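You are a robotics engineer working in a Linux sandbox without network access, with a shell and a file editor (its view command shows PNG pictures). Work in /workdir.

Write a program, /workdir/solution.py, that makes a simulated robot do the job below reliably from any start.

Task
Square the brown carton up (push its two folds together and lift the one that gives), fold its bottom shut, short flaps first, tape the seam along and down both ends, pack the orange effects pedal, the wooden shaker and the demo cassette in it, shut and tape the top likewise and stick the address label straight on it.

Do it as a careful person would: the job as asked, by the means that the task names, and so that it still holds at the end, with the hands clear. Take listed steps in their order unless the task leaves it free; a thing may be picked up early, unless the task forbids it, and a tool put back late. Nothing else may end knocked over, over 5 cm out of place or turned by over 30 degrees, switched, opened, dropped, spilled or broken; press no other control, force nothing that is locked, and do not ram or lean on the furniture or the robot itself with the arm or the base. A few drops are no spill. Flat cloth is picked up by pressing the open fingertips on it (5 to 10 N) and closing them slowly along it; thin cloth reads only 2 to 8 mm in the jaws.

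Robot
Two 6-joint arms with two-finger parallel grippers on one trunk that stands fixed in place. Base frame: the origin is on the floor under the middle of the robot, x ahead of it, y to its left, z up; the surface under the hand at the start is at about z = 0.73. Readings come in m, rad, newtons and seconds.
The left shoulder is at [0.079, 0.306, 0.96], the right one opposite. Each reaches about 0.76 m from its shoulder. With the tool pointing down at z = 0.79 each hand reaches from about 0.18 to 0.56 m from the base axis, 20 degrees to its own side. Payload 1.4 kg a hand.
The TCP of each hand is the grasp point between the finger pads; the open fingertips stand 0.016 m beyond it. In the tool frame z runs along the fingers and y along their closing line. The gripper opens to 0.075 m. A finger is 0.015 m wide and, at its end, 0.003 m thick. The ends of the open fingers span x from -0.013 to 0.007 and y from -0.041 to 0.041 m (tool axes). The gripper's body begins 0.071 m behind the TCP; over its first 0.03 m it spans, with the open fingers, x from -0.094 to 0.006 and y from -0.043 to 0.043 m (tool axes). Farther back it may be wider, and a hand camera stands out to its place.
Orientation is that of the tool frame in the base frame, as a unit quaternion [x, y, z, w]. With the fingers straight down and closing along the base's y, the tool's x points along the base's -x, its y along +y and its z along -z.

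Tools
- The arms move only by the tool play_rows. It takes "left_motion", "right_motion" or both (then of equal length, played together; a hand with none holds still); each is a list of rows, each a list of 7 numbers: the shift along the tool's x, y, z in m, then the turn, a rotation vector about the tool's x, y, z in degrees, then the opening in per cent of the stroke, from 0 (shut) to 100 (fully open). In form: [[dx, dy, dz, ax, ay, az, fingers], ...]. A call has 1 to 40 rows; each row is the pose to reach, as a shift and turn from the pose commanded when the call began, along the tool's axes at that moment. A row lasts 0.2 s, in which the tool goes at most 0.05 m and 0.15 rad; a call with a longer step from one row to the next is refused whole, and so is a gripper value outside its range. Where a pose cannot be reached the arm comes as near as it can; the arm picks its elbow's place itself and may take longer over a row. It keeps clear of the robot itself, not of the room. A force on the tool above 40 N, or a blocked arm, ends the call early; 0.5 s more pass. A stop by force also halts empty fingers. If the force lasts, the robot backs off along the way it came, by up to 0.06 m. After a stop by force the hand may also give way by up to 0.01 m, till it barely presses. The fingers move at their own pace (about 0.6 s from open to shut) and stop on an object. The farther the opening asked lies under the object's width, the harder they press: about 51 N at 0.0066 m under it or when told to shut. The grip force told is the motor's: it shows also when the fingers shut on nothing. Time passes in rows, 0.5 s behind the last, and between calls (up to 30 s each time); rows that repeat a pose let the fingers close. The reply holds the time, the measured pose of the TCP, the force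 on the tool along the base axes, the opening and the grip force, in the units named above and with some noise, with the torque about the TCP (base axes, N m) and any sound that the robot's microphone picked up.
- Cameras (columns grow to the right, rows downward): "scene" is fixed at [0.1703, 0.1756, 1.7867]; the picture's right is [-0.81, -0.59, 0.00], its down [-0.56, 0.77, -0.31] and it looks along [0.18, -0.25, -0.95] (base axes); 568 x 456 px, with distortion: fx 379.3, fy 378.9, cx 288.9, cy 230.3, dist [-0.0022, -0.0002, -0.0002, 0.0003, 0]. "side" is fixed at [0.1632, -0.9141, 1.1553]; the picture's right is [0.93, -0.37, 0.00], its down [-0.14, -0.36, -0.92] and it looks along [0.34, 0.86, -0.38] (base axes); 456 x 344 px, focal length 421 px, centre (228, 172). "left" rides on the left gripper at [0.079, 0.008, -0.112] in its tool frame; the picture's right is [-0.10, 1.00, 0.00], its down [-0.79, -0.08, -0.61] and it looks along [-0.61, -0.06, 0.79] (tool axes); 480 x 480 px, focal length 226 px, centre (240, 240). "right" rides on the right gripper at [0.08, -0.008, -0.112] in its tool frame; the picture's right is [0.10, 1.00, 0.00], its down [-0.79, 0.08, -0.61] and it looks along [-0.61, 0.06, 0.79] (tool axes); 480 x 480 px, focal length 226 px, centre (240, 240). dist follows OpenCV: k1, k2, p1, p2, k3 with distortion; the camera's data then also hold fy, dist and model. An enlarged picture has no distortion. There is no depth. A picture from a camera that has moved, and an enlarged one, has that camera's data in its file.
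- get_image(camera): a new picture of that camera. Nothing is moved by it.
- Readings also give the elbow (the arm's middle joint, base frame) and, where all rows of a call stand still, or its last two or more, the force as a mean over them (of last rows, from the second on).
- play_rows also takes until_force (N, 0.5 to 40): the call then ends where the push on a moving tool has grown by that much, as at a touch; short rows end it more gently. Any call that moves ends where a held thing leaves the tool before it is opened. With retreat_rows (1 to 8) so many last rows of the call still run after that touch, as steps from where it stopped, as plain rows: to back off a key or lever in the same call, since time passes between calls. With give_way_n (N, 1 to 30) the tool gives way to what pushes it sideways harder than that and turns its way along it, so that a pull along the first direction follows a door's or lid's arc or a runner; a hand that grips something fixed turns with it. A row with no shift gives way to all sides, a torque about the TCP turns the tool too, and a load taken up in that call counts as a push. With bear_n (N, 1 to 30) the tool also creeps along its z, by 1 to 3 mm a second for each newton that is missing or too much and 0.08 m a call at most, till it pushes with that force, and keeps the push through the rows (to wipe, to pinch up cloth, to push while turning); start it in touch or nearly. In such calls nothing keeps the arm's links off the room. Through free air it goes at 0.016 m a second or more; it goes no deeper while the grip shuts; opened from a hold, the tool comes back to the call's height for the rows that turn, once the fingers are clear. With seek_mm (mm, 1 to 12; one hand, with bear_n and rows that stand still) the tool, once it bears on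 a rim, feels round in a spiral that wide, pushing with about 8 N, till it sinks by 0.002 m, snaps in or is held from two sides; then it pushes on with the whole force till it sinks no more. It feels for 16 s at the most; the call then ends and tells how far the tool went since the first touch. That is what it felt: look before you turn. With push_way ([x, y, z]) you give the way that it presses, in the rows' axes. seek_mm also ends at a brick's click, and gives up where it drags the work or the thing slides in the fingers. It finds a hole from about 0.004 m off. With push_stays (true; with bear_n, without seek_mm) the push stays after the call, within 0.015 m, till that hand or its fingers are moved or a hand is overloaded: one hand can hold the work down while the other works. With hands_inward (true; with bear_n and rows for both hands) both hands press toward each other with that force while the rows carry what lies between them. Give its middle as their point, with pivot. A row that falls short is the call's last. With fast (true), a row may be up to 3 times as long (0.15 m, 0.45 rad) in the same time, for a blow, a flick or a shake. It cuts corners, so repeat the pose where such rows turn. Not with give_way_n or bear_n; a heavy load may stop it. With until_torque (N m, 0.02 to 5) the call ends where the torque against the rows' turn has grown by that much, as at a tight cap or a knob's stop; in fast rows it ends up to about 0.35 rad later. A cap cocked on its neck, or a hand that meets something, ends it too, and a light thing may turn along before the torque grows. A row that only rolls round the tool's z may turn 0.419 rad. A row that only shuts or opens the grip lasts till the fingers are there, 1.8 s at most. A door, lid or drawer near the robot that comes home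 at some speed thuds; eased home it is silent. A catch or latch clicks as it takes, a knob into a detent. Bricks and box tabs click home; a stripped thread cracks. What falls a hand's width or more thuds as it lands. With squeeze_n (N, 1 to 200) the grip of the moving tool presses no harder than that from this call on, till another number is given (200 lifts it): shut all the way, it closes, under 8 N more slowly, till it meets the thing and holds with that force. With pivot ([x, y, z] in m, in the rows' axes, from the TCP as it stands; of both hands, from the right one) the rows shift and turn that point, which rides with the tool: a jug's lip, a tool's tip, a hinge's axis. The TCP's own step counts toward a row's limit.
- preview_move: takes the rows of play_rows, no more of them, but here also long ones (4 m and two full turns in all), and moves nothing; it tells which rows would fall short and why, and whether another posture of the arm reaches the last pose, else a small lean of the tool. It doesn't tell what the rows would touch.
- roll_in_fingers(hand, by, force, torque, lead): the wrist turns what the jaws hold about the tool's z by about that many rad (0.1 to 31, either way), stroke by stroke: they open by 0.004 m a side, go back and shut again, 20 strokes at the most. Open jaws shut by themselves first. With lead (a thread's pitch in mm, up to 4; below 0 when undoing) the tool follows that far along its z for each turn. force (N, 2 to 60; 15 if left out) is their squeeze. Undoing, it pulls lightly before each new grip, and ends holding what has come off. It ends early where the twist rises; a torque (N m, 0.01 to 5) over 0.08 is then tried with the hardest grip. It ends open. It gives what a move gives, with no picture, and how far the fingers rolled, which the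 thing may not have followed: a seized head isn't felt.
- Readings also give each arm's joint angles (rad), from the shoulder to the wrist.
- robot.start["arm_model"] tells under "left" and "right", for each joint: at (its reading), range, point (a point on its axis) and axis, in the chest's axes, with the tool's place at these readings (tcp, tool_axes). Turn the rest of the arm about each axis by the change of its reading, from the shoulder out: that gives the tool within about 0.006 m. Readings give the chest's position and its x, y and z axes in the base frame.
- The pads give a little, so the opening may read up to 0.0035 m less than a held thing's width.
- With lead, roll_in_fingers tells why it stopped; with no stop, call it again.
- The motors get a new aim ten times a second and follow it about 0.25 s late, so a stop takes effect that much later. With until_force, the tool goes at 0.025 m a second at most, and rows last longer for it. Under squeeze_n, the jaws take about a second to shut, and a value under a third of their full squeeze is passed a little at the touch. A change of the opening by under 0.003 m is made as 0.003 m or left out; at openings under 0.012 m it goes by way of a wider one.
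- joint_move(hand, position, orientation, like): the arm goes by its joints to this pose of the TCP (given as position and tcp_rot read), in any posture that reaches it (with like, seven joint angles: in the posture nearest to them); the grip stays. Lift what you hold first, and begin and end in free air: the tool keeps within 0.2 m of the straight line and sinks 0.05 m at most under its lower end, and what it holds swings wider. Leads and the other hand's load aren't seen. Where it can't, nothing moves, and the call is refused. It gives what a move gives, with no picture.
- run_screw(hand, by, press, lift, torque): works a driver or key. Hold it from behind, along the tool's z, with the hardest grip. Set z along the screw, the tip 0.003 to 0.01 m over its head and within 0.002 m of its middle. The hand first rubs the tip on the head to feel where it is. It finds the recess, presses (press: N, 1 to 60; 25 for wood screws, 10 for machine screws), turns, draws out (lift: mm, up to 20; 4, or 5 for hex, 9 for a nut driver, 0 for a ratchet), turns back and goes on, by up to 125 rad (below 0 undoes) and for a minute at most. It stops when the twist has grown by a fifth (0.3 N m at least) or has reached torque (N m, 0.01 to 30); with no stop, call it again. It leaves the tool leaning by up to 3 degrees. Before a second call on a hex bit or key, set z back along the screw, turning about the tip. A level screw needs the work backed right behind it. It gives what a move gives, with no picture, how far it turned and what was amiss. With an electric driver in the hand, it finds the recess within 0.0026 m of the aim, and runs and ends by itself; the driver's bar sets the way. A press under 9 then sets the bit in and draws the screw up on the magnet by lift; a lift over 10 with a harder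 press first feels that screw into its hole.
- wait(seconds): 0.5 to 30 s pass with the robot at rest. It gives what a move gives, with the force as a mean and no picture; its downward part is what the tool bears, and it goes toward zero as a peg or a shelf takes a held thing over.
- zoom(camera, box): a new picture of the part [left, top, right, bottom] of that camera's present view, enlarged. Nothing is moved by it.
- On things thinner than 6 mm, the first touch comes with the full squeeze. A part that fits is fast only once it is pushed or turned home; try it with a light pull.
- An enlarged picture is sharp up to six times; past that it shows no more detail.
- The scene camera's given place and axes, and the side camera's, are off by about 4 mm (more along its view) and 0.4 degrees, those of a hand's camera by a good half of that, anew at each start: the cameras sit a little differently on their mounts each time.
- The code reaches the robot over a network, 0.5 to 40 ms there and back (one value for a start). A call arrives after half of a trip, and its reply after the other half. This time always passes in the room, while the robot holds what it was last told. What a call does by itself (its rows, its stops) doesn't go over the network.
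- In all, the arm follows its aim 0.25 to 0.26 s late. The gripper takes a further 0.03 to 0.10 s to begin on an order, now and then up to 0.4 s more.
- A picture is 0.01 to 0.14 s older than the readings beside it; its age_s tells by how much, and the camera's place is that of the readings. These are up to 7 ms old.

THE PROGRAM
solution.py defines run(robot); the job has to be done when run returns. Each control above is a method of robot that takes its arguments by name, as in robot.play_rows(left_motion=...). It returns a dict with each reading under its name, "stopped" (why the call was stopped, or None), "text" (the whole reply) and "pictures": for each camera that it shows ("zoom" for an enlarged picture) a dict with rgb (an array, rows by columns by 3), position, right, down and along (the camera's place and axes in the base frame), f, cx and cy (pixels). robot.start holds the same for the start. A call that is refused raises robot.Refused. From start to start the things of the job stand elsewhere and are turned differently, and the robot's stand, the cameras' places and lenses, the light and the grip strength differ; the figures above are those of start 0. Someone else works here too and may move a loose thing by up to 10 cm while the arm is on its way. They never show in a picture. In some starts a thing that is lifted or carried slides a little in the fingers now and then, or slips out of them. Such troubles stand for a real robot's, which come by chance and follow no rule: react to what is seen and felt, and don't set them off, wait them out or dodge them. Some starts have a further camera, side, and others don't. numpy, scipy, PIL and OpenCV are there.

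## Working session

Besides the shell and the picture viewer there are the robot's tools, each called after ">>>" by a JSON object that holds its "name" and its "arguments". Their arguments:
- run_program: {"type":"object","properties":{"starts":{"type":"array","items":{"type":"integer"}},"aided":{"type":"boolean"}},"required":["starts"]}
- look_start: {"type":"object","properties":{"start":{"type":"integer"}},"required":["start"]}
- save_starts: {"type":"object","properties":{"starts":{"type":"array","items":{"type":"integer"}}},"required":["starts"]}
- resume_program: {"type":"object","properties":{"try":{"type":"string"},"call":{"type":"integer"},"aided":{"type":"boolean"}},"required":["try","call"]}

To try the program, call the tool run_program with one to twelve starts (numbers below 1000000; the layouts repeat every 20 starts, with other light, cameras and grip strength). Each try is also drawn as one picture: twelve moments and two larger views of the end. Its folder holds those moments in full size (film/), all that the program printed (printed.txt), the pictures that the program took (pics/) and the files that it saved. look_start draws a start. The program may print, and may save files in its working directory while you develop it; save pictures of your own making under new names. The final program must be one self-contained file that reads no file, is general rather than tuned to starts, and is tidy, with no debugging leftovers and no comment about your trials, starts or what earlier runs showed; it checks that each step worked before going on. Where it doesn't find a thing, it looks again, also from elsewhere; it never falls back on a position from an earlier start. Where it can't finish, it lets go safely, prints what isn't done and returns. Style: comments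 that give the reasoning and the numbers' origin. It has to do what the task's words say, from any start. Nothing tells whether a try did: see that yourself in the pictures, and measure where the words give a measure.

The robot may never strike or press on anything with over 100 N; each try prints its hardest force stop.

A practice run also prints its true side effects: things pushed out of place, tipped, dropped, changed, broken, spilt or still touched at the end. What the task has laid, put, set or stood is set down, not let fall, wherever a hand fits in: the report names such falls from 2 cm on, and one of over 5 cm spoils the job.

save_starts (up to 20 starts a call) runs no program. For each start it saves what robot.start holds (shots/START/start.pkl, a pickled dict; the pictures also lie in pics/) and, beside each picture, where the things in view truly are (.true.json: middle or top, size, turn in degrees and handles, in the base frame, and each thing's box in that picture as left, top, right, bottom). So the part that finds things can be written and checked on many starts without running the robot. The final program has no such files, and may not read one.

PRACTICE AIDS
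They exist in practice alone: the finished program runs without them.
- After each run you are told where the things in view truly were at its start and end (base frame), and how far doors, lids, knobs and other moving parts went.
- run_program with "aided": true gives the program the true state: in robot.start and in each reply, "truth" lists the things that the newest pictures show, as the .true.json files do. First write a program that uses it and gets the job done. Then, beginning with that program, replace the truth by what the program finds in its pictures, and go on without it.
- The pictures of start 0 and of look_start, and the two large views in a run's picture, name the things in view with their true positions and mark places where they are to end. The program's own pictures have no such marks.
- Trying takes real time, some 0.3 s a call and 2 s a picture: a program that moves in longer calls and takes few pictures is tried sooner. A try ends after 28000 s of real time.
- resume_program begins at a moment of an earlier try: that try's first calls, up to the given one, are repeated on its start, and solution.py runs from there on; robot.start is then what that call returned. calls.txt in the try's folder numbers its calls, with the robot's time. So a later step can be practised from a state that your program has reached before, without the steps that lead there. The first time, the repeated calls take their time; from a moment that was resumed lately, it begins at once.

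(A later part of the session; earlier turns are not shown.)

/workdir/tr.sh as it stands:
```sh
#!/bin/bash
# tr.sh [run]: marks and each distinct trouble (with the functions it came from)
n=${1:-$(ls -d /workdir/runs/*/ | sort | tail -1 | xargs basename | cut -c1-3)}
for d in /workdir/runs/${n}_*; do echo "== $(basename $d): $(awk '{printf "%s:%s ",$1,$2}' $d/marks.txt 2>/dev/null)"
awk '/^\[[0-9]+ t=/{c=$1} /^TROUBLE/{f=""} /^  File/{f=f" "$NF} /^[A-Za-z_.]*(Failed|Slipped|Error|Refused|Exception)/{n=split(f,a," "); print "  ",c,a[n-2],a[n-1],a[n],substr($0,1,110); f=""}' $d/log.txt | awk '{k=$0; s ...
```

>>> {"name": "run_program", "arguments": {"starts": [36,53,21,22,24,25,28,70,31,34,39,29], "aided": true}}

```text
start 36: the program ran to its end; ended at 419 s after 222 calls; force stops 0; side effects: none; picture: runs/108_start36/film.png
truly, at the start (base frame, m): brown carton middle [0.292, -0.272, 0.732], turned -58.0 degrees; orange effects pedal middle [0.363, 0.024, 0.749], turned 142.0 degrees; brown carton inside top [0.254, -0.296, 0.808], turned -58.0 degrees; wooden shaker middle [0.2, 0.025, 0.748], turned 0.0 degrees; demo cassette middle [0.511, -0.192, 0.765], turned -98.0 degrees; address label middle [0.468, -0.037, 0.805], turned -97.0 degrees; brown carton back wall middle [0.371, -0.4, 0.741], turned to 178.0 degrees (shut 90.0, open 0.0); brown carton left wall middle [0.276, -0.247, 0.738], turned to 2.0 degrees (shut 90.0, open 0.0); brown carton front bottom flap middle [0.216, -0.319, 0.732], turned to 0.0 degrees (shut 90.0, open 0.0); brown carton left bottom flap middle [0.204, -0.291, 0.738], turned to 0.0 degrees (shut 90.0, open 0.0); brown carton back bottom flap middle [0.295, -0.447, 0.741], turned to 0.0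 degrees (shut 90.0, open 0.0); brown carton front top flap middle [0.368, -0.226, 0.732], turned to 0.0 degrees (shut 90.0, open 0.0); brown carton left top flap middle [0.349, -0.202, 0.738], turned to 0.0 degrees (shut 90.0, open 0.0); brown carton back top flap middle [0.446, -0.353, 0.741], turned to 0.0 degrees (shut 90.0, open 0.0); brown carton right bottom flap middle [0.314, -0.47, 0.734], turned to -0.0 degrees (shut 90.0, open 0.0); brown carton right top flap middle [0.459, -0.381, 0.734], turned to -0.0 degrees (shut 90.0, open 0.0)
truly, at the end (base frame, m): brown carton middle [0.325, -0.204, 0.732], turned -71.0 degrees; orange effects pedal middle [0.363, 0.024, 0.749], turned 142.0 degrees; brown carton inside top [0.283, -0.218, 0.808], turned -71.0 degrees; wooden shaker middle [0.2, 0.025, 0.748], turned 0.0 degrees; demo cassette middle [0.298, 0.078, 0.765], turned -120.0 degrees; address label middle [0.468, -0.037, 0.805], turned -97.0 degrees; brown carton back bottom flap middle [0.267, -0.31, 0.861], turned to 0.0 degrees (shut 90.0, open 0.0); woofer middle [0.265, 0.315, 0.759], turned -90.0 degrees; brown carton right bottom flap middle [0.291, -0.371, 0.795], turned to -0.0 degrees (shut 90.0, open 0.0); woofer ring middle [0.265, 0.195, 0.735], turned -90.0 degrees; plywood frame middle [0.44, 0.335, 0.742], turned 0.0 degrees; red tape gun middle [0.239, -0.599, 0.759], turned -90.0 degrees; brown carton back wall middle [0.351, -0.281, 0.861], turned to 123.0 degrees (shut 90.0, open 0.0); grey baffle middle [0.44, 0.188, 0.741], turned 0.0 degrees; brown carton right wall middle [0.372, -0.344, 0.796], turned to 57.0 degrees (shut 90.0, open 0.0); speaker back panel middle [0.42, 0.515, 0.788], turned -90.0 degrees
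truly, parts that move: brown carton back wall turns from 90 (shut) to 0 (open) degrees: 178 at the start, 71 to 178 on the way, 123 at the end; brown carton left wall turns from 90 (shut) to 0 (open) degrees: 2 at the start, 2 to 109 on the way, 60.4 at the end; brown carton front bottom flap turns from 90 (shut) to 0 (open) degrees: 0 at the start, 0 to 0.2 on the way, 0.2 at the end; brown carton left bottom flap turns from 90 (shut) to 0 (open) degrees: 0 at the start, 0 to 0 on the way, 0 at the end; brown carton back bottom flap turns from 90 (shut) to 0 (open) degrees: 0 at the start, 0 to 0 on the way, 0 at the end; brown carton front top flap turns from 90 (shut) to 0 (open) degrees: 0 at the start, 0 to 0.1 on the way, 0.1 at the end; brown carton left top flap turns from 90 (shut) to 0 (open) degrees: 0 at the start, 0 to 0 on the way, 0 at the end; brown carton back top flap turns from 90 (shut) to 0 (open) degrees: 0 at the start, 0 to 0 on the way, 0 at the end

start 53: the program ran to its end; ended at 1222 s after 693 calls; force stops 0; side effects: none; picture: runs/108_start53/film.png
truly, at the start (base frame, m): brown carton middle [0.274, -0.117, 0.732], turned -71.0 degrees; orange effects pedal middle [0.52, -0.047, 0.749], turned -163.0 degrees; brown carton inside top [0.231, -0.131, 0.808], turned -71.0 degrees; wooden shaker middle [0.259, 0.141, 0.748], turned 177.0 degrees; demo cassette middle [0.518, -0.237, 0.765], turned -68.0 degrees; address label middle [0.455, 0.132, 0.805], turned -78.0 degrees; brown carton back wall middle [0.322, -0.258, 0.741], turned to 178.0 degrees (shut 90.0, open 0.0); brown carton back bottom flap middle [0.238, -0.287, 0.741], turned to 0.0 degrees (shut 90.0, open 0.0); brown carton right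 wall middle [0.332, -0.287, 0.734], turned to 2.0 degrees (shut 90.0, open 0.0); brown carton right bottom flap middle [0.252, -0.314, 0.734], turned to -0.0 degrees (shut 90.0, open 0.0); brown carton back top flap middle [0.406, -0.23, 0.741], turned to 0.0 degrees (shut 90.0, open 0.0); brown carton right top flap middle [0.412, -0.259, 0.734], turned to -0.0 degrees (shut 90.0, open 0.0); brown carton left top flap middle [0.344, -0.061, 0.738], turned to 0.0 degrees (shut 90.0, open 0.0); brown carton left wall middle [0.264, -0.088, 0.738], turned to 2.0 degrees (shut 90.0, open 0.0); brown carton front bottom flap middle [0.19, -0.145, 0.732], turned to 0.0 degrees (shut 90.0, open 0.0); brown carton front top flap middle [0.358, -0.088, 0.732], turned to 0.0 degrees (shut 90.0, open 0.0)
truly, at the end (base frame, m): brown carton middle [0.469, -0.168, 0.782], turned -58.0 degrees; orange effects pedal middle [0.417, -0.256, 0.757], turned 122.0 degrees; brown carton inside top [0.404, -0.209, 0.738], turned -58.0 degrees; wooden shaker middle [0.387, -0.196, 0.754], turned 122.0 degrees; demo cassette middle [0.403, -0.223, 0.768], turned -148.0 degrees; address label middle [0.382, -0.224, 0.835], turned -148.0 degrees; woofer ring middle [0.265, 0.295, 0.735], turned -90.0 degrees; woofer middle [0.265, 0.415, 0.759], turned -90.0 degrees; grey baffle middle [0.44, 0.288, 0.741], turned 0.0 degrees; plywood frame middle [0.44, 0.435, 0.742], turned 0.0 degrees; label feeder middle [0.481, 0.137, 0.767], turned -78.0 degrees; red tape gun middle [0.386, -0.498, 0.759], turned -1.0 degrees; brown carton back top flap middle [0.372, -0.23, 0.833], turned to 90.1 degrees (shut 90.0, open 0.0); brown carton back wall middle [0.34, -0.251, 0.782], turned to 90.6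 degrees (shut 90.0, open 0.0); brown carton right top flap middle [0.44, -0.268, 0.829], turned to 89.9 degrees (shut 90.0, open 0.0); speaker back panel middle [0.42, 0.615, 0.788], turned -90.0 degrees
truly, parts that move: brown carton back wall turns from 90 (shut) to 0 (open) degrees: 178 at the start, 45 to 178 on the way, 90.6 at the end; brown carton back bottom flap turns from 90 (shut) to 0 (open) degrees: 0 at the start, -2.5 to 90.3 on the way, 90 at the end; brown carton right wall turns from 90 (shut) to 0 (open) degrees: 2 at the start, 2 to 135 on the way, 89.4 at the end; brown carton right bottom flap turns from 90 (shut) to 0 (open) degrees: -0 at the start, -0 to 132 on the way, 89.7 at the end; brown carton back top flap turns from 90 (shut) to 0 (open) degrees: 0 at the start, -3.6 to 90.5 on the way, 90.1 at the end; brown carton right top flap turns from 90 (shut) to 0 (open) degrees: -0 at the start, -0 to 132.2 on the way, 89.9 at the end; brown carton left top flap turns from 90 (shut) to 0 (open) degrees: 0 at the start, 0 to 166.5 on the way, 95 at the end; brown carton left wall turns from 90 (shut) to 0 (open) degrees: 2 at the start, 2 to 135 on the way, 89.4 at the end

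start 21: the program ran to its end; ended at 1305 s after 740 calls; force stops 0; side effects: none; picture: runs/108_start21/film.png
truly, at the start (base frame, m): brown carton middle [0.369, -0.127, 0.732], turned -85.0 degrees; orange effects pedal middle [0.484, 0.063, 0.749], turned 8.0 degrees; brown carton inside top [0.324, -0.13, 0.808], turned -85.0 degrees; wooden shaker middle [0.323, 0.118, 0.748], turned 21.0 degrees; demo cassette middle [0.591, -0.09, 0.765], turned -116.0 degrees; address label middle [0.591, 0.115, 0.805], turned -70.0 degrees; woofer middle [0.365, 0.415, 0.759], turned -90.0 degrees; brass thumb nut middle [0.345, 0.513, 0.737], turned -90.0 degrees; brown carton back bottom flap middle [0.293, -0.283, 0.741], turned to 0.0 degrees (shut 90.0, open 0.0); brown carton back wall middle [0.381, -0.276, 0.741], turned to 178.0 degrees (shut 90.0, open 0.0); brown carton right bottom flap middle [0.299, -0.313, 0.734], turned to -0.0 degrees (shut 90.0, open 0.0); brown carton right wall middle [0.384, -0.306, 0.734], turned to 2.0 degrees (shut 90.0, open 0.0); brass thumb nut middle [0.4, 0.513, 0.737], turned -90.0 degrees; brown carton front bottom flap middle [0.28, -0.134, 0.732], turned to 0.0 degrees (shut 90.0, open 0.0); brown carton left bottom flap middle [0.282, -0.104, 0.738], turned to 0.0 degrees (shut 90.0, open 0.0); brown carton left wall middle [0.366, -0.097, 0.738], turned to 2.0 degrees (shut 90.0, open 0.0)
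truly, at the end (base frame, m): brown carton middle [0.508, -0.123, 0.782], turned -56.0 degrees; orange effects pedal middle [0.458, -0.213, 0.757], turned -54.0 degrees; brown carton inside top [0.444, -0.166, 0.738], turned -56.0 degrees; wooden shaker middle [0.424, -0.156, 0.754], turned -55.0 degrees; demo cassette middle [0.443, -0.181, 0.768], turned -146.0 degrees; address label middle [0.424, -0.187, 0.836], turned -146.0 degrees; woofer ring middle [0.365, 0.295, 0.735], turned -90.0 degrees; woofer middle [0.365, 0.415, 0.759], turned -90.0 degrees; grey baffle middle [0.54, 0.288, 0.741], turned 0.0 degrees; plywood frame middle [0.54, 0.435, 0.742], turned 0.0 degrees; brass thumb nut middle [0.4, 0.513, 0.737], turned -90.0 degrees; brass thumb nut middle [0.345, 0.513, 0.737], turned -90.0 degrees; label feeder middle [0.616, 0.124, 0.767], turned -70.0 degrees; speaker back panel middle [0.52, 0.615, 0.788], turned -90.0 degrees; brown carton left wall middle [0.385, -0.078, 0.782], turned to 88.8 degrees (shut 90.0, open 0.0); brown carton left top flap middle [0.407, -0.11, 0.825], turned to 96.0 degrees (shut 90.0, open 0.0)
truly, parts that move: brown carton back bottom flap turns from 90 (shut) to 0 (open) degrees: 0 at the start, -6.2 to 90.3 on the way, 90 at the end; brown carton back wall turns from 90 (shut) to 0 (open) degrees: 178 at the start, 45 to 178 on the way, 91.2 at the end; brown carton right bottom flap turns from 90 (shut) to 0 (open) degrees: -0 at the start, -0 to 135.6 on the way, 89.7 at the end; brown carton right wall turns from 90 (shut) to 0 (open) degrees: 2 at the start, 2 to 135 on the way, 88.8 at the end; brown carton front bottom flap turns from 90 (shut) to 0 (open) degrees: 0 at the start, -0.5 to 90.5 on the way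, 90 at the end; brown carton left bottom flap turns from 90 (shut) to 0 (open) degrees: 0 at the start, 0 to 171.7 on the way, 89.7 at the end; brown carton left wall turns from 90 (shut) to 0 (open) degrees: 2 at the start, 2 to 135 on the way, 88.8 at the end; brown carton back top flap turns from 90 (shut) to 0 (open) degrees: 0 at the start, -3.2 to 90.6 on the way, 90 at the end

start 22: the program ran to its end; ended at 1232 s after 708 calls; force stops 0; side effects: none; picture: runs/108_start22/film.png
truly, at the start (base frame, m): brown carton middle [0.336, -0.112, 0.732], turned -70.0 degrees; orange effects pedal middle [0.331, 0.083, 0.749], turned 110.0 degrees; brown carton inside top [0.294, -0.127, 0.808], turned -70.0 degrees; wooden shaker middle [0.355, 0.195, 0.748], turned -46.0 degrees; demo cassette middle [0.562, -0.156, 0.765], turned -78.0 degrees; address label middle [0.527, 0.138, 0.805], turned -113.0 degrees; brown carton left wall middle [0.326, -0.083, 0.738], turned to 2.0 degrees (shut 90.0, open 0.0); brown carton left bottom flap middle [0.246, -0.112, 0.738], turned to 0.0 degrees (shut 90.0, open 0.0); brown carton front bottom flap middle [0.253, -0.142, 0.732], turned to 0.0 degrees (shut 90.0, open 0.0); brown carton left top flap middle [0.406, -0.055, 0.738], turned to 0.0 degrees (shut 90.0, open 0.0); woofer middle [0.315, 0.465, 0.759], turned -90.0 degrees; brown carton front top flap middle [0.42, -0.082, 0.732], turned to 0.0 degrees (shut 90.0, open 0.0); brown carton back wall middle [0.387, -0.253, 0.741], turned to 178.0 degrees (shut 90.0, open 0.0); brown carton back bottom flap middle [0.304, -0.283, 0.741], turned to 0.0 degrees (shut 90.0, open 0.0); brown carton right wall middle [0.397, -0.281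, 0.734], turned to 2.0 degrees (shut 90.0, open 0.0); brown carton right bottom flap middle [0.317, -0.31, 0.734], turned to -0.0 degrees (shut 90.0, open 0.0)
truly, at the end (base frame, m): brown carton middle [0.499, -0.157, 0.782], turned -58.0 degrees; orange effects pedal middle [0.444, -0.243, 0.757], turned 122.0 degrees; brown carton inside top [0.434, -0.197, 0.738], turned -58.0 degrees; wooden shaker middle [0.417, -0.183, 0.754], turned 122.0 degrees; demo cassette middle [0.44, -0.205, 0.768], turned -147.0 degrees; address label middle [0.407, -0.208, 0.835], turned -149.0 degrees; woofer ring middle [0.315, 0.345, 0.735], turned -90.0 degrees; grey baffle middle [0.49, 0.338, 0.741], turned 0.0 degrees; woofer middle [0.315, 0.465, 0.759], turned -90.0 degrees; brown carton back top flap middle [0.401, -0.218, 0.833], turned to 90.1 degrees (shut 90.0, open 0.0); brown carton back wall middle [0.369, -0.238, 0.782], turned to 90.5 degrees (shut 90.0, open 0.0); plywood frame middle [0.49, 0.485, 0.742], turned 0.0 degrees; label feeder middle [0.551, 0.127, 0.767], turned -113.0 degrees; brown carton right top flap middle [0.47, -0.256, 0.829], turned to 89.9 degrees (shut 90.0, open 0.0); red tape gun middle [0.475, -0.449, 0.759], turned -4.0 degrees; brown carton right wall middle [0.49, -0.288, 0.782], turned to 89.5 degrees (shut 90.0, open 0.0)
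truly, parts that move: brown carton left wall turns from 90 (shut) to 0 (open) degrees: 2 at the start, 2 to 135 on the way, 89.5 at the end; brown carton left bottom flap turns from 90 (shut) to 0 (open) degrees: 0 at the start, 0 to 169.3 on the way, 89.7 at the end; brown carton front bottom flap turns from 90 (shut) to 0 (open) degrees: 0 at the start, -4 to 90.5 on the way, 90 at the end; brown carton left top flap turns from 90 (shut) to 0 (open) degrees: 0 at the start, 0 to 169.2 on the way, 95.2 at the end; brown carton front top flap turns from 90 (shut) to 0 (open) degrees: 0 at the start, -1.1 to 90.3 on the way, 90.2 at the end; brown carton back wall turns from 90 (shut) to 0 (open) degrees: 178 at the start, 45 to 178 on the way, 90.5 at the end; brown carton back bottom flap turns from 90 (shut) to 0 (open) degrees: 0 at the start, -3.8 to 90.3 on the way, 90 at the end; brown carton right wall turns from 90 (shut) to 0 (open) degrees: 2 at the start, 2 to 135 on the way, 89.5 at the end

start 24: the program ran to its end; ended at 1204 s after 699 calls; force stops 0; side effects: none; picture: runs/108_start24/film.png
truly, at the start (base frame, m): brown carton middle [0.398, -0.048, 0.732], turned -96.0 degrees; orange effects pedal middle [0.445, 0.14, 0.749], turned 12.0 degrees; brown carton inside top [0.353, -0.043, 0.808], turned -96.0 degrees; wooden shaker middle [0.326, 0.231, 0.748], turned 129.0 degrees; demo cassette middle [0.584, -0.083, 0.765], turned -125.0 degrees; address label middle [0.576, 0.176, 0.805], turned -105.0 degrees; brown carton back bottom flap middle [0.293, -0.188, 0.741], turned to 0.0 degrees (shut 90.0, open 0.0); brown carton front bottom flap middle [0.309, -0.039, 0.732], turned to 0.0 degrees (shut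 90.0, open 0.0); brown carton left bottom flap middle [0.316, -0.009, 0.738], turned to 0.0 degrees (shut 90.0, open 0.0); brown carton right bottom flap middle [0.294, -0.218, 0.734], turned to -0.0 degrees (shut 90.0, open 0.0); brown carton back wall middle [0.382, -0.197, 0.741], turned to 178.0 degrees (shut 90.0, open 0.0); brown carton left wall middle [0.401, -0.018, 0.738], turned to 2.0 degrees (shut 90.0, open 0.0); woofer ring middle [0.365, 0.345, 0.735], turned -90.0 degrees; brown carton right wall middle [0.378, -0.227, 0.734], turned to 2.0 degrees (shut 90.0, open 0.0); brown carton back top flap middle [0.47, -0.206, 0.741], turned to 0.0 degrees (shut 90.0, open 0.0); brown carton left top flap middle [0.485, -0.027, 0.738], turned to 0.0 degrees (shut 90.0, open 0.0)
truly, at the end (base frame, m): brown carton middle [0.474, -0.135, 0.782], turned -58.0 degrees; orange effects pedal middle [0.422, -0.221, 0.757], turned -59.0 degrees; brown carton inside top [0.409, -0.175, 0.738], turned -58.0 degrees; wooden shaker middle [0.389, -0.164, 0.754], turned 122.0 degrees; demo cassette middle [0.412, -0.185, 0.768], turned -149.0 degrees; address label middle [0.385, -0.185, 0.835], turned -148.0 degrees; woofer ring middle [0.365, 0.345, 0.735], turned -90.0 degrees; woofer middle [0.365, 0.465, 0.759], turned -90.0 degrees; grey baffle middle [0.54, 0.338, 0.741], turned 0.0 degrees; brown carton back top flap middle [0.377, -0.196, 0.833], turned to 90.1 degrees (shut 90.0, open 0.0); brown carton back wall middle [0.344, -0.217, 0.782], turned to 90.5 degrees (shut 90.0, open 0.0); red tape gun middle [0.443, -0.42, 0.759], turned 15.0 degrees; label feeder middle [0.601, 0.169, 0.767], turned -105.0 degrees; brown carton right top flap middle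 [0.445, -0.234, 0.829], turned to 89.9 degrees (shut 90.0, open 0.0); plywood frame middle [0.54, 0.485, 0.742], turned 0.0 degrees; brown carton right wall middle [0.465, -0.266, 0.782], turned to 89.5 degrees (shut 90.0, open 0.0)
truly, parts that move: brown carton back bottom flap turns from 90 (shut) to 0 (open) degrees: 0 at the start, -4 to 90.3 on the way, 90 at the end; brown carton front bottom flap turns from 90 (shut) to 0 (open) degrees: 0 at the start, 0 to 90.4 on the way, 90 at the end; brown carton left bottom flap turns from 90 (shut) to 0 (open) degrees: 0 at the start, 0 to 167 on the way, 89.7 at the end; brown carton right bottom flap turns from 90 (shut) to 0 (open) degrees: -0 at the start, -0 to 134.7 on the way, 89.7 at the end; brown carton back wall turns from 90 (shut) to 0 (open) degrees: 178 at the start, 45 to 178 on the way, 90.5 at the end; brown carton left wall turns from 90 (shut) to 0 (open) degrees: 2 at the start, 2 to 135 on the way, 89.5 at the end; brown carton right wall turns from 90 (shut) to 0 (open) degrees: 2 at the start, 2 to 135 on the way, 89.5 at the end; brown carton back top flap turns from 90 (shut) to 0 (open) degrees: 0 at the start, -3.6 to 90.3 on the way, 90.1 at the end

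start 25: the program ran to its end; ended at 1178 s after 665 calls; force stops 0; side effects: none; picture: runs/108_start25/film.png
truly, at the start (base frame, m): orange effects pedal middle [0.336, 0.144, 0.749], turned 178.0 degrees; brown carton inside top [0.43, -0.085, 0.808], turned -90.0 degrees; wooden shaker middle [0.465, 0.149, 0.748], turned -112.0 degrees; demo cassette middle [0.665, -0.16, 0.765], turned -88.0 degrees; address label middle [0.6, 0.155, 0.805], turned -90.0 degrees; brown carton front bottom flap middle [0.386, -0.085, 0.732], turned to 0.0 degrees (shut 90.0, open 0.0); brown carton left bottom flap middle [0.39, -0.055, 0.738], turned to 0.0 degrees (shut 90.0, open 0.0); brown carton back bottom flap middle [0.386, -0.235, 0.741], turned to 0.0 degrees (shut 90.0, open 0.0); brown carton right bottom flap middle [0.39, -0.265, 0.734], turned to -0.0 degrees (shut 90.0, open 0.0); brown carton left wall middle [0.475, -0.055, 0.738], turned to 2.0 degrees (shut 90.0, open 0.0); brown carton back wall middle [0.475, -0.235, 0.741], turned to 178.0 degrees (shut 90.0, open 0.0); brown carton right wall middle [0.475, -0.265, 0.734], turned to 2.0 degrees (shut 90.0, open 0.0); woofer ring middle [0.415, 0.345, 0.735], turned -90.0 degrees; brown carton left top flap middle [0.56, -0.055, 0.738], turned to 0.0 degrees (shut 90.0, open 0.0); brown carton front top flap middle [0.564, -0.085, 0.732], turned to 0.0 degrees (shut 90.0, open 0.0); brown carton back top flap middle [0.564, -0.235, 0.741], turned to 0.0 degrees (shut 90.0, open 0.0)
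truly, at the end (base frame, m): brown carton middle [0.516, -0.082, 0.782], turned -49.0 degrees; orange effects pedal middle [0.48, -0.178, 0.757], turned 131.0 degrees; brown carton inside top [0.458, -0.132, 0.738], turned -49.0 degrees; wooden shaker middle [0.434, -0.125, 0.754], turned 132.0 degrees; demo cassette middle [0.463, -0.144, 0.768], turned 41.0 degrees; address label middle [0.6, 0.155, 0.805], turned -90.0 degrees; woofer ring middle [0.415, 0.345, 0.735], turned -90.0 degrees; woofer middle [0.415, 0.465, 0.759], turned -90.0 degrees; brown carton back top flap middle [0.402, -0.184, 0.871], turned to -0.1 degrees (shut 90.0, open 0.0); red tape gun middle [0.457, -0.45, 0.759], turned 44.0 degrees; brown carton left top flap middle [0.401, -0.066, 0.863], turned to 28.8 degrees (shut 90.0, open 0.0)
truly, parts that move: brown carton front bottom flap turns from 90 (shut) to 0 (open) degrees: 0 at the start, -1.8 to 90.5 on the way, 90 at the end; brown carton left bottom flap turns from 90 (shut) to 0 (open) degrees: 0 at the start, 0 to 170.1 on the way, 89.7 at the end; brown carton back bottom flap turns from 90 (shut) to 0 (open) degrees: 0 at the start, -4.6 to 90.3 on the way, 90 at the end; brown carton right bottom flap turns from 90 (shut) to 0 (open) degrees: -0 at the start, -0 to 137.5 on the way, 89.7 at the end; brown carton left wall turns from 90 (shut) to 0 (open) degrees: 2 at the start, 2 to 135 on the way, 89.1 at the end; brown carton back wall turns from 90 (shut) to 0 (open) degrees: 178 at the start, 45 to 178 on the way, 90.9 at the end; brown carton right wall turns from 90 (shut) to 0 (open) degrees: 2 at the start, 2 to 135 on the way, 89.1 at the end; brown carton left top flap turns from 90 (shut) to 0 (open) degrees: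 0 at the start, 0 to 55.7 on the way, 28.8 at the end

start 28: the program ran to its end; ended at 1209 s after 692 calls; force stops 0; side effects: none; picture: runs/108_start28/film.png
truly, at the start (base frame, m): brown carton middle [0.375, -0.085, 0.732], turned -90.0 degrees; orange effects pedal middle [0.306, 0.097, 0.749], turned -114.0 degrees; brown carton inside top [0.33, -0.085, 0.808], turned -90.0 degrees; wooden shaker middle [0.576, -0.005, 0.748], turned 108.0 degrees; demo cassette middle [0.565, -0.16, 0.765], turned -88.0 degrees; address label middle [0.5, 0.155, 0.805], turned -90.0 degrees; brown carton back bottom flap middle [0.286, -0.235, 0.741], turned to 0.0 degrees (shut 90.0, open 0.0); brown carton left bottom flap middle [0.29, -0.055, 0.738], turned to 0.0 degrees (shut 90.0, open 0.0); brown carton front bottom flap middle [0.286, -0.085, 0.732], turned to 0.0 degrees (shut 90.0, open 0.0); brown carton left wall middle [0.375, -0.055, 0.738], turned to 2.0 degrees (shut 90.0, open 0.0); brown carton back wall middle [0.375, -0.235, 0.741], turned to 178.0 degrees (shut 90.0, open 0.0); label feeder middle [0.526, 0.155, 0.767], turned -90.0 degrees; brown carton right bottom flap middle [0.29, -0.265, 0.734], turned to -0.0 degrees (shut 90.0, open 0.0); brown carton right wall middle [0.375, -0.265, 0.734], turned to 2.0 degrees (shut 90.0, open 0.0); brown carton left top flap middle [0.46, -0.055, 0.738], turned to 0.0 degrees (shut 90.0, open 0.0); woofer ring middle [0.315, 0.345, 0.735], turned -90.0 degrees
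truly, at the end (base frame, m): brown carton middle [0.501, -0.158, 0.782], turned -55.0 degrees; orange effects pedal middle [0.453, -0.249, 0.757], turned 127.0 degrees; brown carton inside top [0.439, -0.202, 0.738], turned -55.0 degrees; wooden shaker middle [0.421, -0.19, 0.754], turned 125.0 degrees; demo cassette middle [0.44, -0.213, 0.768], turned -143.0 degrees; address label middle [0.415, -0.217, 0.835], turned -145.0 degrees; woofer ring middle [0.315, 0.345, 0.735], turned -90.0 degrees; grey baffle middle [0.49, 0.338, 0.741], turned 0.0 degrees; woofer middle [0.315, 0.465, 0.759], turned -90.0 degrees; label feeder middle [0.526, 0.155, 0.767], turned -90.0 degrees; plywood frame middle [0.49, 0.485, 0.742], turned 0.0 degrees; red tape gun middle [0.424, -0.473, 0.759], turned 9.0 degrees; brass thumb nut middle [0.295, 0.563, 0.737], turned -90.0 degrees; brown carton back wall middle [0.376, -0.247, 0.782], turned to 90.1 degrees (shut 90.0, open 0.0); brown carton back top flap middle [0.407, -0.225, 0.833], turned to 90.1 degrees (shut 90.0, open 0.0); brown carton right top flap middle [0.478, -0.258, 0.829], turned to 89.9 degrees (shut 90.0, open 0.0)
truly, parts that move: brown carton back bottom flap turns from 90 (shut) to 0 (open) degrees: 0 at the start, -5.1 to 90.3 on the way, 90 at the end; brown carton left bottom flap turns from 90 (shut) to 0 (open) degrees: 0 at the start, 0 to 169.7 on the way, 89.7 at the end; brown carton front bottom flap turns from 90 (shut) to 0 (open) degrees: 0 at the start, 0 to 90.3 on the way, 90 at the end; brown carton left wall turns from 90 (shut) to 0 (open) degrees: 2 at the start, 2 to 135 on the way, 89.9 at the end; brown carton back wall turns from 90 (shut) to 0 (open) degrees: 178 at the start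, 45 to 178 on the way, 90.1 at the end; brown carton right bottom flap turns from 90 (shut) to 0 (open) degrees: -0 at the start, -0 to 134.2 on the way, 89.7 at the end; brown carton right wall turns from 90 (shut) to 0 (open) degrees: 2 at the start, 2 to 135 on the way, 89.9 at the end; brown carton left top flap turns from 90 (shut) to 0 (open) degrees: 0 at the start, 0 to 168.3 on the way, 94.6 at the end

start 70: the program ran to its end; ended at 1313 s after 746 calls; force stops 0; side effects: none; picture: runs/108_start70/film.png
truly, at the start (base frame, m): brown carton middle [0.398, -0.132, 0.732], turned -78.0 degrees; orange effects pedal middle [0.405, 0.043, 0.749], turned -101.0 degrees; brown carton inside top [0.355, -0.141, 0.808], turned -78.0 degrees; wooden shaker middle [0.478, 0.159, 0.748], turned 162.0 degrees; demo cassette middle [0.706, -0.099, 0.765], turned -105.0 degrees; address label middle [0.63, 0.071, 0.805], turned -78.0 degrees; brown carton front bottom flap middle [0.311, -0.15, 0.732], turned to 0.0 degrees (shut 90.0, open 0.0); brown carton left bottom flap middle [0.309, -0.119, 0.738], turned to 0.0 degrees (shut 90.0, open 0.0); brown carton left wall middle [0.392, -0.102, 0.738], turned to 2.0 degrees (shut 90.0, open 0.0); brown carton back bottom flap middle [0.342, -0.296, 0.741], turned to 0.0 degrees (shut 90.0, open 0.0); brown carton back wall middle [0.429, -0.278, 0.741], turned to 178.0 degrees (shut 90.0, open 0.0); brown carton right bottom flap middle [0.352, -0.325, 0.734], turned to -0.0 degrees (shut 90.0, open 0.0); brown carton right wall middle [0.435, -0.308, 0.734], turned to 2.0 degrees (shut 90.0, open 0.0); brown carton left top flap middle [0.475, -0.085, 0.738], turned to 0.0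 degrees (shut 90.0, open 0.0); brown carton front top flap middle [0.485, -0.113, 0.732], turned to 0.0 degrees (shut 90.0, open 0.0); brown carton back top flap middle [0.516, -0.26, 0.741], turned to 0.0 degrees (shut 90.0, open 0.0)
truly, at the end (base frame, m): brown carton middle [0.489, -0.15, 0.782], turned -59.0 degrees; orange effects pedal middle [0.436, -0.234, 0.757], turned -58.0 degrees; brown carton inside top [0.423, -0.19, 0.738], turned -59.0 degrees; wooden shaker middle [0.405, -0.178, 0.754], turned 122.0 degrees; demo cassette middle [0.424, -0.2, 0.768], turned -148.0 degrees; address label middle [0.397, -0.206, 0.835], turned -150.0 degrees; woofer ring middle [0.415, 0.295, 0.735], turned -90.0 degrees; woofer middle [0.415, 0.415, 0.759], turned -90.0 degrees; brown carton back top flap middle [0.391, -0.211, 0.833], turned to 90.1 degrees (shut 90.0, open 0.0); brown carton back wall middle [0.358, -0.231, 0.782], turned to 90.6 degrees (shut 90.0, open 0.0); brown carton right top flap middle [0.459, -0.249, 0.829], turned to 89.9 degrees (shut 90.0, open 0.0); grey baffle middle [0.59, 0.288, 0.741], turned 0.0 degrees; brown carton left top flap middle [0.388, -0.131, 0.826], turned to 95.2 degrees (shut 90.0, open 0.0); plywood frame middle [0.59, 0.435, 0.742], turned 0.0 degrees; brown carton front top flap middle [0.456, -0.169, 0.833], turned to 90.2 degrees (shut 90.0, open 0.0); brown carton right wall middle [0.479, -0.281, 0.782], turned to 89.4 degrees (shut 90.0, open 0.0)
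truly, parts that move: brown carton front bottom flap turns from 90 (shut) to 0 (open) degrees: 0 at the start, -0.4 to 90.4 on the way, 90 at the end; brown carton left bottom flap turns from 90 (shut) to 0 (open) degrees: 0 at the start, 0 to 169.6 on the way, 89.7 at the end; brown carton left wall turns from 90 (shut) to 0 (open) degrees: 2 at the start, 2 to 135 on the way, 89.4 at the end; brown carton back bottom flap turns from 90 (shut) to 0 (open) degrees: 0 at the start, -2.6 to 90.3 on the way, 90 at the end; brown carton back wall turns from 90 (shut) to 0 (open) degrees: 178 at the start, 45 to 178 on the way, 90.6 at the end; brown carton right bottom flap turns from 90 (shut) to 0 (open) degrees: -0 at the start, -0 to 134.3 on the way, 89.7 at the end; brown carton right wall turns from 90 (shut) to 0 (open) degrees: 2 at the start, 2 to 135 on the way, 89.4 at the end; brown carton left top flap turns from 90 (shut) to 0 (open) degrees: 0 at the start, 0 to 167.8 on the way, 95.2 at the end

start 31: the program ran to its end; ended at 1250 s after 697 calls; force stops 0; side effects: none; picture: runs/108_start31/film.png
truly, at the start (base frame, m): orange effects pedal middle [0.229, 0.046, 0.749], turned 14.0 degrees; brown carton inside top [0.28, -0.159, 0.808], turned -111.0 degrees; wooden shaker middle [0.363, 0.065, 0.748], turned 113.0 degrees; demo cassette middle [0.503, -0.174, 0.765], turned -85.0 degrees; address label middle [0.483, 0.016, 0.805], turned -101.0 degrees; woofer middle [0.265, 0.365, 0.759], turned -90.0 degrees; brown carton left wall middle [0.333, -0.147, 0.738], turned to 2.0 degrees (shut 90.0, open 0.0); brown carton front top flap middle [0.405, -0.206, 0.732], turned to 0.0 degrees (shut 90.0, open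 0.0); brown carton left top flap middle [0.412, -0.177, 0.738], turned to 0.0 degrees (shut 90.0, open 0.0); brown carton back wall middle [0.268, -0.315, 0.741], turned to 178.0 degrees (shut 90.0, open 0.0); brass thumb nut middle [0.3, 0.463, 0.737], turned -90.0 degrees; brown carton back top flap middle [0.351, -0.346, 0.741], turned to 0.0 degrees (shut 90.0, open 0.0); brown carton left bottom flap middle [0.253, -0.116, 0.738], turned to 0.0 degrees (shut 90.0, open 0.0); brass thumb nut middle [0.245, 0.463, 0.737], turned -90.0 degrees; brown carton front bottom flap middle [0.239, -0.143, 0.732], turned to 0.0 degrees (shut 90.0, open 0.0); brown carton right wall middle [0.258, -0.343, 0.734], turned to 2.0 degrees (shut 90.0, open 0.0)
truly, at the end (base frame, m): brown carton middle [0.502, -0.161, 0.782], turned -56.0 degrees; orange effects pedal middle [0.452, -0.251, 0.757], turned -56.0 degrees; brown carton inside top [0.439, -0.204, 0.738], turned -56.0 degrees; wooden shaker middle [0.421, -0.194, 0.754], turned 125.0 degrees; demo cassette middle [0.44, -0.218, 0.768], turned -145.0 degrees; address label middle [0.413, -0.218, 0.835], turned -146.0 degrees; woofer middle [0.265, 0.365, 0.759], turned -90.0 degrees; grey baffle middle [0.44, 0.238, 0.741], turned 0.0 degrees; plywood frame middle [0.44, 0.385, 0.742], turned 0.0 degrees; woofer ring middle [0.265, 0.245, 0.735], turned -90.0 degrees; brass thumb nut middle [0.3, 0.463, 0.737], turned -90.0 degrees; brass thumb nut middle [0.245, 0.463, 0.737], turned -90.0 degrees; speaker back panel middle [0.42, 0.565, 0.788], turned -90.0 degrees; label feeder middle [0.508, 0.011, 0.767], turned -101.0 degrees; oak parts strip middle [0.275, 0.635, 0.736], turned -90.0 degrees; red tape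 gun middle [0.41, -0.52, 0.759], turned 20.0 degrees
truly, parts that move: brown carton left wall turns from 90 (shut) to 0 (open) degrees: 2 at the start, 2 to 135 on the way, 89 at the end; brown carton front top flap turns from 90 (shut) to 0 (open) degrees: 0 at the start, -0.9 to 90.3 on the way, 90.2 at the end; brown carton left top flap turns from 90 (shut) to 0 (open) degrees: 0 at the start, 0 to 167.1 on the way, 93.4 at the end; brown carton back wall turns from 90 (shut) to 0 (open) degrees: 178 at the start, 45 to 178 on the way, 91 at the end; brown carton back top flap turns from 90 (shut) to 0 (open) degrees: 0 at the start, -3.3 to 90.3 on the way, 90.1 at the end; brown carton left bottom flap turns from 90 (shut) to 0 (open) degrees: 0 at the start, 0 to 167.4 on the way, 89.7 at the end; brown carton front bottom flap turns from 90 (shut) to 0 (open) degrees: 0 at the start, -0.1 to 90.4 on the way, 90 at the end; brown carton right wall turns from 90 (shut) to 0 (open) degrees: 2 at the start, 2 to 135 on the way, 89 at the end

start 34: the program ran to its end; ended at 1381 s after 802 calls; force stops 0; side effects: wooden shaker was let fall 2 cm into its place; picture: runs/108_start34/film.png
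truly, at the start (base frame, m): brown carton middle [0.329, -0.182, 0.732], turned -80.0 degrees; orange effects pedal middle [0.265, -0.007, 0.749], turned -65.0 degrees; brown carton inside top [0.285, -0.19, 0.808], turned -80.0 degrees; wooden shaker middle [0.383, 0.045, 0.748], turned 15.0 degrees; demo cassette middle [0.527, -0.177, 0.765], turned -92.0 degrees; address label middle [0.479, 0.037, 0.805], turned -77.0 degrees; woofer middle [0.265, 0.365, 0.759], turned -90.0 degrees; brown carton back wall middle [0.354, -0.33, 0.741], turned to 178.0 degrees (shut 90.0, open 0.0); brass thumb nut middle [0.3, 0.463, 0.737], turned -90.0 degrees; brown carton right wall middle [0.359, -0.36, 0.734], turned to 2.0 degrees (shut 90.0, open 0.0); brown carton back top flap middle [0.442, -0.315, 0.741], turned to 0.0 degrees (shut 90.0, open 0.0); brass thumb nut middle [0.245, 0.463, 0.737], turned -90.0 degrees; brown carton back bottom flap middle [0.267, -0.345, 0.741], turned to 0.0 degrees (shut 90.0, open 0.0); brown carton right bottom flap middle [0.276, -0.374, 0.734], turned to -0.0 degrees (shut 90.0, open 0.0); plywood frame middle [0.44, 0.385, 0.742], turned 0.0 degrees; woofer ring middle [0.265, 0.245, 0.735], turned -90.0 degrees
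truly, at the end (base frame, m): brown carton middle [0.491, -0.162, 0.782], turned -56.0 degrees; orange effects pedal middle [0.44, -0.248, 0.757], turned -55.0 degrees; brown carton inside top [0.427, -0.205, 0.738], turned -56.0 degrees; wooden shaker middle [0.403, -0.196, 0.754], turned -55.0 degrees; demo cassette middle [0.429, -0.214, 0.768], turned -147.0 degrees; address label middle [0.4, -0.219, 0.835], turned -147.0 degrees; woofer middle [0.265, 0.365, 0.759], turned -90.0 degrees; grey baffle middle [0.44, 0.238, 0.741], turned 0.0 degrees; plywood frame middle [0.44, 0.385, 0.742], turned 0.0 degrees; woofer ring middle [0.265, 0.245, 0.735], turned -90.0 degrees; brass thumb nut middle [0.3, 0.463, 0.737], turned -90.0 degrees; label feeder middle [0.504, 0.043, 0.767], turned -77.0 degrees; speaker back panel middle [0.42, 0.565, 0.788], turned -90.0 degrees; red tape gun middle [0.387, -0.549, 0.759], turned 0.0 degrees; brown carton back top flap middle [0.396, -0.228, 0.833], turned to 90.1 degrees (shut 90.0, open 0.0); brown carton back wall middle [0.364, -0.25, 0.782], turned to 91.2 degrees (shut 90.0, open 0.0)
truly, parts that move: brown carton back wall turns from 90 (shut) to 0 (open) degrees: 178 at the start, 45 to 178 on the way, 91.2 at the end; brown carton right wall turns from 90 (shut) to 0 (open) degrees: 2 at the start, 2 to 135 on the way, 88.8 at the end; brown carton back top flap turns from 90 (shut) to 0 (open) degrees: 0 at the start, -3 to 90.7 on the way, 90.1 at the end; brown carton back bottom flap turns from 90 (shut) to 0 (open) degrees: 0 at the start, -5.1 to 90.3 on the way, 90 at the end; brown carton right bottom flap turns from 90 (shut) to 0 (open) degrees: -0 at the start, -0.1 to 140.7 on the way, 89.7 at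 the end; brown carton left wall turns from 90 (shut) to 0 (open) degrees: 2 at the start, 2 to 135 on the way, 88.8 at the end; brown carton front top flap turns from 90 (shut) to 0 (open) degrees: 0 at the start, -1 to 90.4 on the way, 90.2 at the end; brown carton front bottom flap turns from 90 (shut) to 0 (open) degrees: 0 at the start, 0 to 90.5 on the way, 90 at the end

start 39: the program ran to its end; ended at 769 s after 431 calls; force stops 0; side effects: none; picture: runs/108_start39/film.png
truly, at the start (base frame, m): brown carton middle [0.399, -0.097, 0.732], turned -94.0 degrees; orange effects pedal middle [0.338, 0.073, 0.749], turned -87.0 degrees; brown carton inside top [0.354, -0.093, 0.808], turned -94.0 degrees; wooden shaker middle [0.393, 0.157, 0.748], turned 61.0 degrees; demo cassette middle [0.596, -0.096, 0.765], turned -84.0 degrees; address label middle [0.523, 0.14, 0.805], turned -98.0 degrees; brown carton left bottom flap middle [0.316, -0.06, 0.738], turned to 0.0 degrees (shut 90.0, open 0.0); brown carton front bottom flap middle [0.31, -0.09, 0.732], turned to 0.0 degrees (shut 90.0, open 0.0); brown carton back bottom flap middle [0.299, -0.24, 0.741], turned to 0.0 degrees (shut 90.0, open 0.0); brown carton left wall middle [0.401, -0.067, 0.738], turned to 2.0 degrees (shut 90.0, open 0.0); brown carton back wall middle [0.387, -0.246, 0.741], turned to 178.0 degrees (shut 90.0, open 0.0); brown carton right bottom flap middle [0.3, -0.27, 0.734], turned to -0.0 degrees (shut 90.0, open 0.0); brown carton right wall middle [0.385, -0.276, 0.734], turned to 2.0 degrees (shut 90.0, open 0.0); brown carton left top flap middle [0.486, -0.073, 0.738], turned to 0.0 degrees (shut 90.0, open 0.0); brown carton front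 top flap middle [0.487, -0.103, 0.732], turned to 0.0 degrees (shut 90.0, open 0.0); label feeder middle [0.549, 0.136, 0.767], turned -98.0 degrees
truly, at the end (base frame, m): brown carton middle [0.364, -0.193, 0.856], turned -13.0 degrees; orange effects pedal middle [0.338, 0.073, 0.749], turned -87.0 degrees; brown carton inside top [0.381, -0.118, 0.901], turned -13.0 degrees; wooden shaker middle [0.393, 0.157, 0.748], turned 61.0 degrees; demo cassette middle [0.601, 0.018, 0.765], turned -63.0 degrees; address label middle [0.523, 0.14, 0.805], turned -98.0 degrees; brown carton front bottom flap middle [0.373, -0.156, 0.907], turned to 90.3 degrees (shut 90.0, open 0.0); brown carton left bottom flap middle [0.315, -0.104, 0.9], turned to 94.5 degrees (shut 90.0, open 0.0); brown carton left wall middle [0.278, -0.095, 0.856], turned to 89.3 degrees (shut 90.0, open 0.0); brown carton right bottom flap middle [0.449, -0.133, 0.903], turned to 90.0 degrees (shut 90.0, open 0.0); brown carton back bottom flap middle [0.391, -0.081, 0.907], turned to 90.3 degrees (shut 90.0, open 0.0); brown carton front top flap middle [0.364, -0.192, 0.768], turned to 1.1 degrees (shut 90.0, open 0.0); brown carton right wall middle [0.486, -0.142, 0.856], turned to 89.3 degrees (shut 90.0, open 0.0); brown carton left top flap middle [0.278, -0.095, 0.772], turned to 0.0 degrees (shut 90.0, open 0.0); red tape gun middle [0.36, -0.464, 0.759], turned 30.0 degrees; brown carton back wall middle [0.399, -0.044, 0.856], turned to 90.7 degrees (shut 90.0, open 0.0)
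truly, parts that move: brown carton left bottom flap turns from 90 (shut) to 0 (open) degrees: 0 at the start, 0 to 167.9 on the way, 94.5 at the end; brown carton front bottom flap turns from 90 (shut) to 0 (open) degrees: 0 at the start, -1.5 to 90.6 on the way, 90.3 at the end; brown carton back bottom flap turns from 90 (shut) to 0 (open) degrees: 0 at the start, -4.4 to 90.3 on the way, 90.3 at the end; brown carton left wall turns from 90 (shut) to 0 (open) degrees: 2 at the start, 2 to 135 on the way, 89.3 at the end; brown carton back wall turns from 90 (shut) to 0 (open) degrees: 178 at the start, 45 to 178 on the way, 90.7 at the end; brown carton right bottom flap turns from 90 (shut) to 0 (open) degrees: -0 at the start, -0 to 138.6 on the way, 90 at the end; brown carton right wall turns from 90 (shut) to 0 (open) degrees: 2 at the start, 2 to 135 on the way, 89.3 at the end; brown carton left top flap turns from 90 (shut) to 0 (open) degrees: 0 at the start, 0 to 0 on the way, 0 at the end

start 29: the program ran to its end; ended at 1148 s after 646 calls; force stops 0; side effects: none; picture: runs/108_start29/film.png
truly, at the start (base frame, m): brown carton middle [0.375, -0.185, 0.732], turned -90.0 degrees; orange effects pedal middle [0.564, -0.095, 0.749], turned -102.0 degrees; brown carton inside top [0.33, -0.185, 0.808], turned -90.0 degrees; wooden shaker middle [0.364, 0.108, 0.748], turned -13.0 degrees; demo cassette middle [0.565, -0.26, 0.765], turned -88.0 degrees; address label middle [0.5, 0.055, 0.805], turned -90.0 degrees; woofer middle [0.315, 0.365, 0.759], turned -90.0 degrees; brass thumb nut middle [0.295, 0.463, 0.737], turned -90.0 degrees; brass thumb nut middle [0.35, 0.463, 0.737], turned -90.0 degrees; brown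 carton front bottom flap middle [0.286, -0.185, 0.732], turned to 0.0 degrees (shut 90.0, open 0.0); brown carton left bottom flap middle [0.29, -0.155, 0.738], turned to 0.0 degrees (shut 90.0, open 0.0); woofer ring middle [0.315, 0.245, 0.735], turned -90.0 degrees; brown carton back bottom flap middle [0.286, -0.335, 0.741], turned to 0.0 degrees (shut 90.0, open 0.0); brown carton left wall middle [0.375, -0.155, 0.738], turned to 2.0 degrees (shut 90.0, open 0.0); brown carton back wall middle [0.375, -0.335, 0.741], turned to 178.0 degrees (shut 90.0, open 0.0); plywood frame middle [0.49, 0.385, 0.742], turned 0.0 degrees
truly, at the end (base frame, m): brown carton middle [0.494, -0.165, 0.782], turned -59.0 degrees; orange effects pedal middle [0.442, -0.247, 0.757], turned -58.0 degrees; brown carton inside top [0.428, -0.205, 0.738], turned -59.0 degrees; wooden shaker middle [0.409, -0.193, 0.754], turned -58.0 degrees; demo cassette middle [0.434, -0.212, 0.768], turned 32.0 degrees; address label middle [0.406, -0.216, 0.835], turned -149.0 degrees; woofer middle [0.315, 0.365, 0.759], turned -90.0 degrees; woofer ring middle [0.315, 0.245, 0.735], turned -90.0 degrees; plywood frame middle [0.49, 0.385, 0.742], turned 0.0 degrees; grey baffle middle [0.49, 0.238, 0.741], turned 0.0 degrees; brass thumb nut middle [0.35, 0.463, 0.737], turned -90.0 degrees; label feeder middle [0.526, 0.055, 0.767], turned -90.0 degrees; speaker back panel middle [0.47, 0.565, 0.788], turned -90.0 degrees; oak parts strip middle [0.325, 0.635, 0.736], turned -90.0 degrees
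truly, parts that move: brown carton front bottom flap turns from 90 (shut) to 0 (open) degrees: 0 at the start, -0.2 to 90.4 on the way, 90 at the end; brown carton left bottom flap turns from 90 (shut) to 0 (open) degrees: 0 at the start, 0 to 168.3 on the way, 89.7 at the end; brown carton back bottom flap turns from 90 (shut) to 0 (open) degrees: 0 at the start, -5.7 to 90.3 on the way, 90 at the end; brown carton left wall turns from 90 (shut) to 0 (open) degrees: 2 at the start, 2 to 135 on the way, 89.3 at the end; brown carton back wall turns from 90 (shut) to 0 (open) degrees: 178 at the start, 45 to 178 on the way, 90.7 at the end; brown carton right bottom flap turns from 90 (shut) to 0 (open) degrees: -0 at the start, -0 to 131 on the way, 89.7 at the end; brown carton right wall turns from 90 (shut) to 0 (open) degrees: 2 at the start, 2 to 135 on the way, 89.3 at the end; brown carton left top flap turns from 90 (shut) to 0 (open) degrees: 0 at the start, 0 to 167 on the way, 93.2 at the end
```

```bash
cd /workdir; ./tr.sh 108 3 2>&1 | cut -c1-200 | head -90
```

```text
== 108_start21: survey:66 square:106 stand:121 close1:234 seal1:326 turn:348 pedal:392 shaker:411 cassette:457 close2:551 seal2:627 label:711 tidy:740 
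== 108_start22: survey:65 square:146 stand:157 close1:278 seal1:374 turn:388 pedal:409 shaker:445 cassette:468 close2:559 seal2:635 label:684 tidy:708 
== 108_start24: survey:65 square:106 stand:117 close1:230 seal1:317 turn:339 pedal:381 shaker:420 cassette:468 close2:554 seal2:629 label:677 tidy:699 
== 108_start25: survey:65 square:104 stand:115 close1:228 seal1:317 turn:346 pedal:366 shaker:404 cassette:445 
   [519 attempt shut close a_base.Failed: a flap does not fold
== 108_start28: survey:65 square:123 stand:137 close1:249 seal1:338 turn:362 pedal:382 shaker:419 cassette:449 close2:543 seal2:620 label:669 tidy:692 
== 108_start29: survey:65 square:105 stand:119 close1:230 seal1:320 turn:335 pedal:354 shaker:374 cassette:399 close2:497 seal2:574 label:624 tidy:646 
== 108_start31: survey:68 square:154 stand:165 close1:279 seal1:352 turn:375 pedal:411 shaker:430 cassette:454 close2:550 seal2:623 label:673 tidy:697 
== 108_start34: survey:65 square:138 stand:150 close1:234 seal1:308 turn:331 pedal:368 shaker:460 cassette:483 close2:579 seal2:730 label:779 tidy:802 
== 108_start36: survey:68 square:206 
== 108_start39: survey:93 square:153 stand:173 close1:306 seal1:406 
== 108_start53: survey:66 square:164 stand:178 close1:286 seal1:377 turn:391 pedal:411 shaker:431 cassette:461 close2:550 seal2:623 label:670 tidy:693 
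== 108_start70: survey:65 square:106 stand:118 close1:230 seal1:324 turn:338 pedal:357 shaker:394 cassette:436 close2:524 seal2:672 label:722 tidy:746 
```

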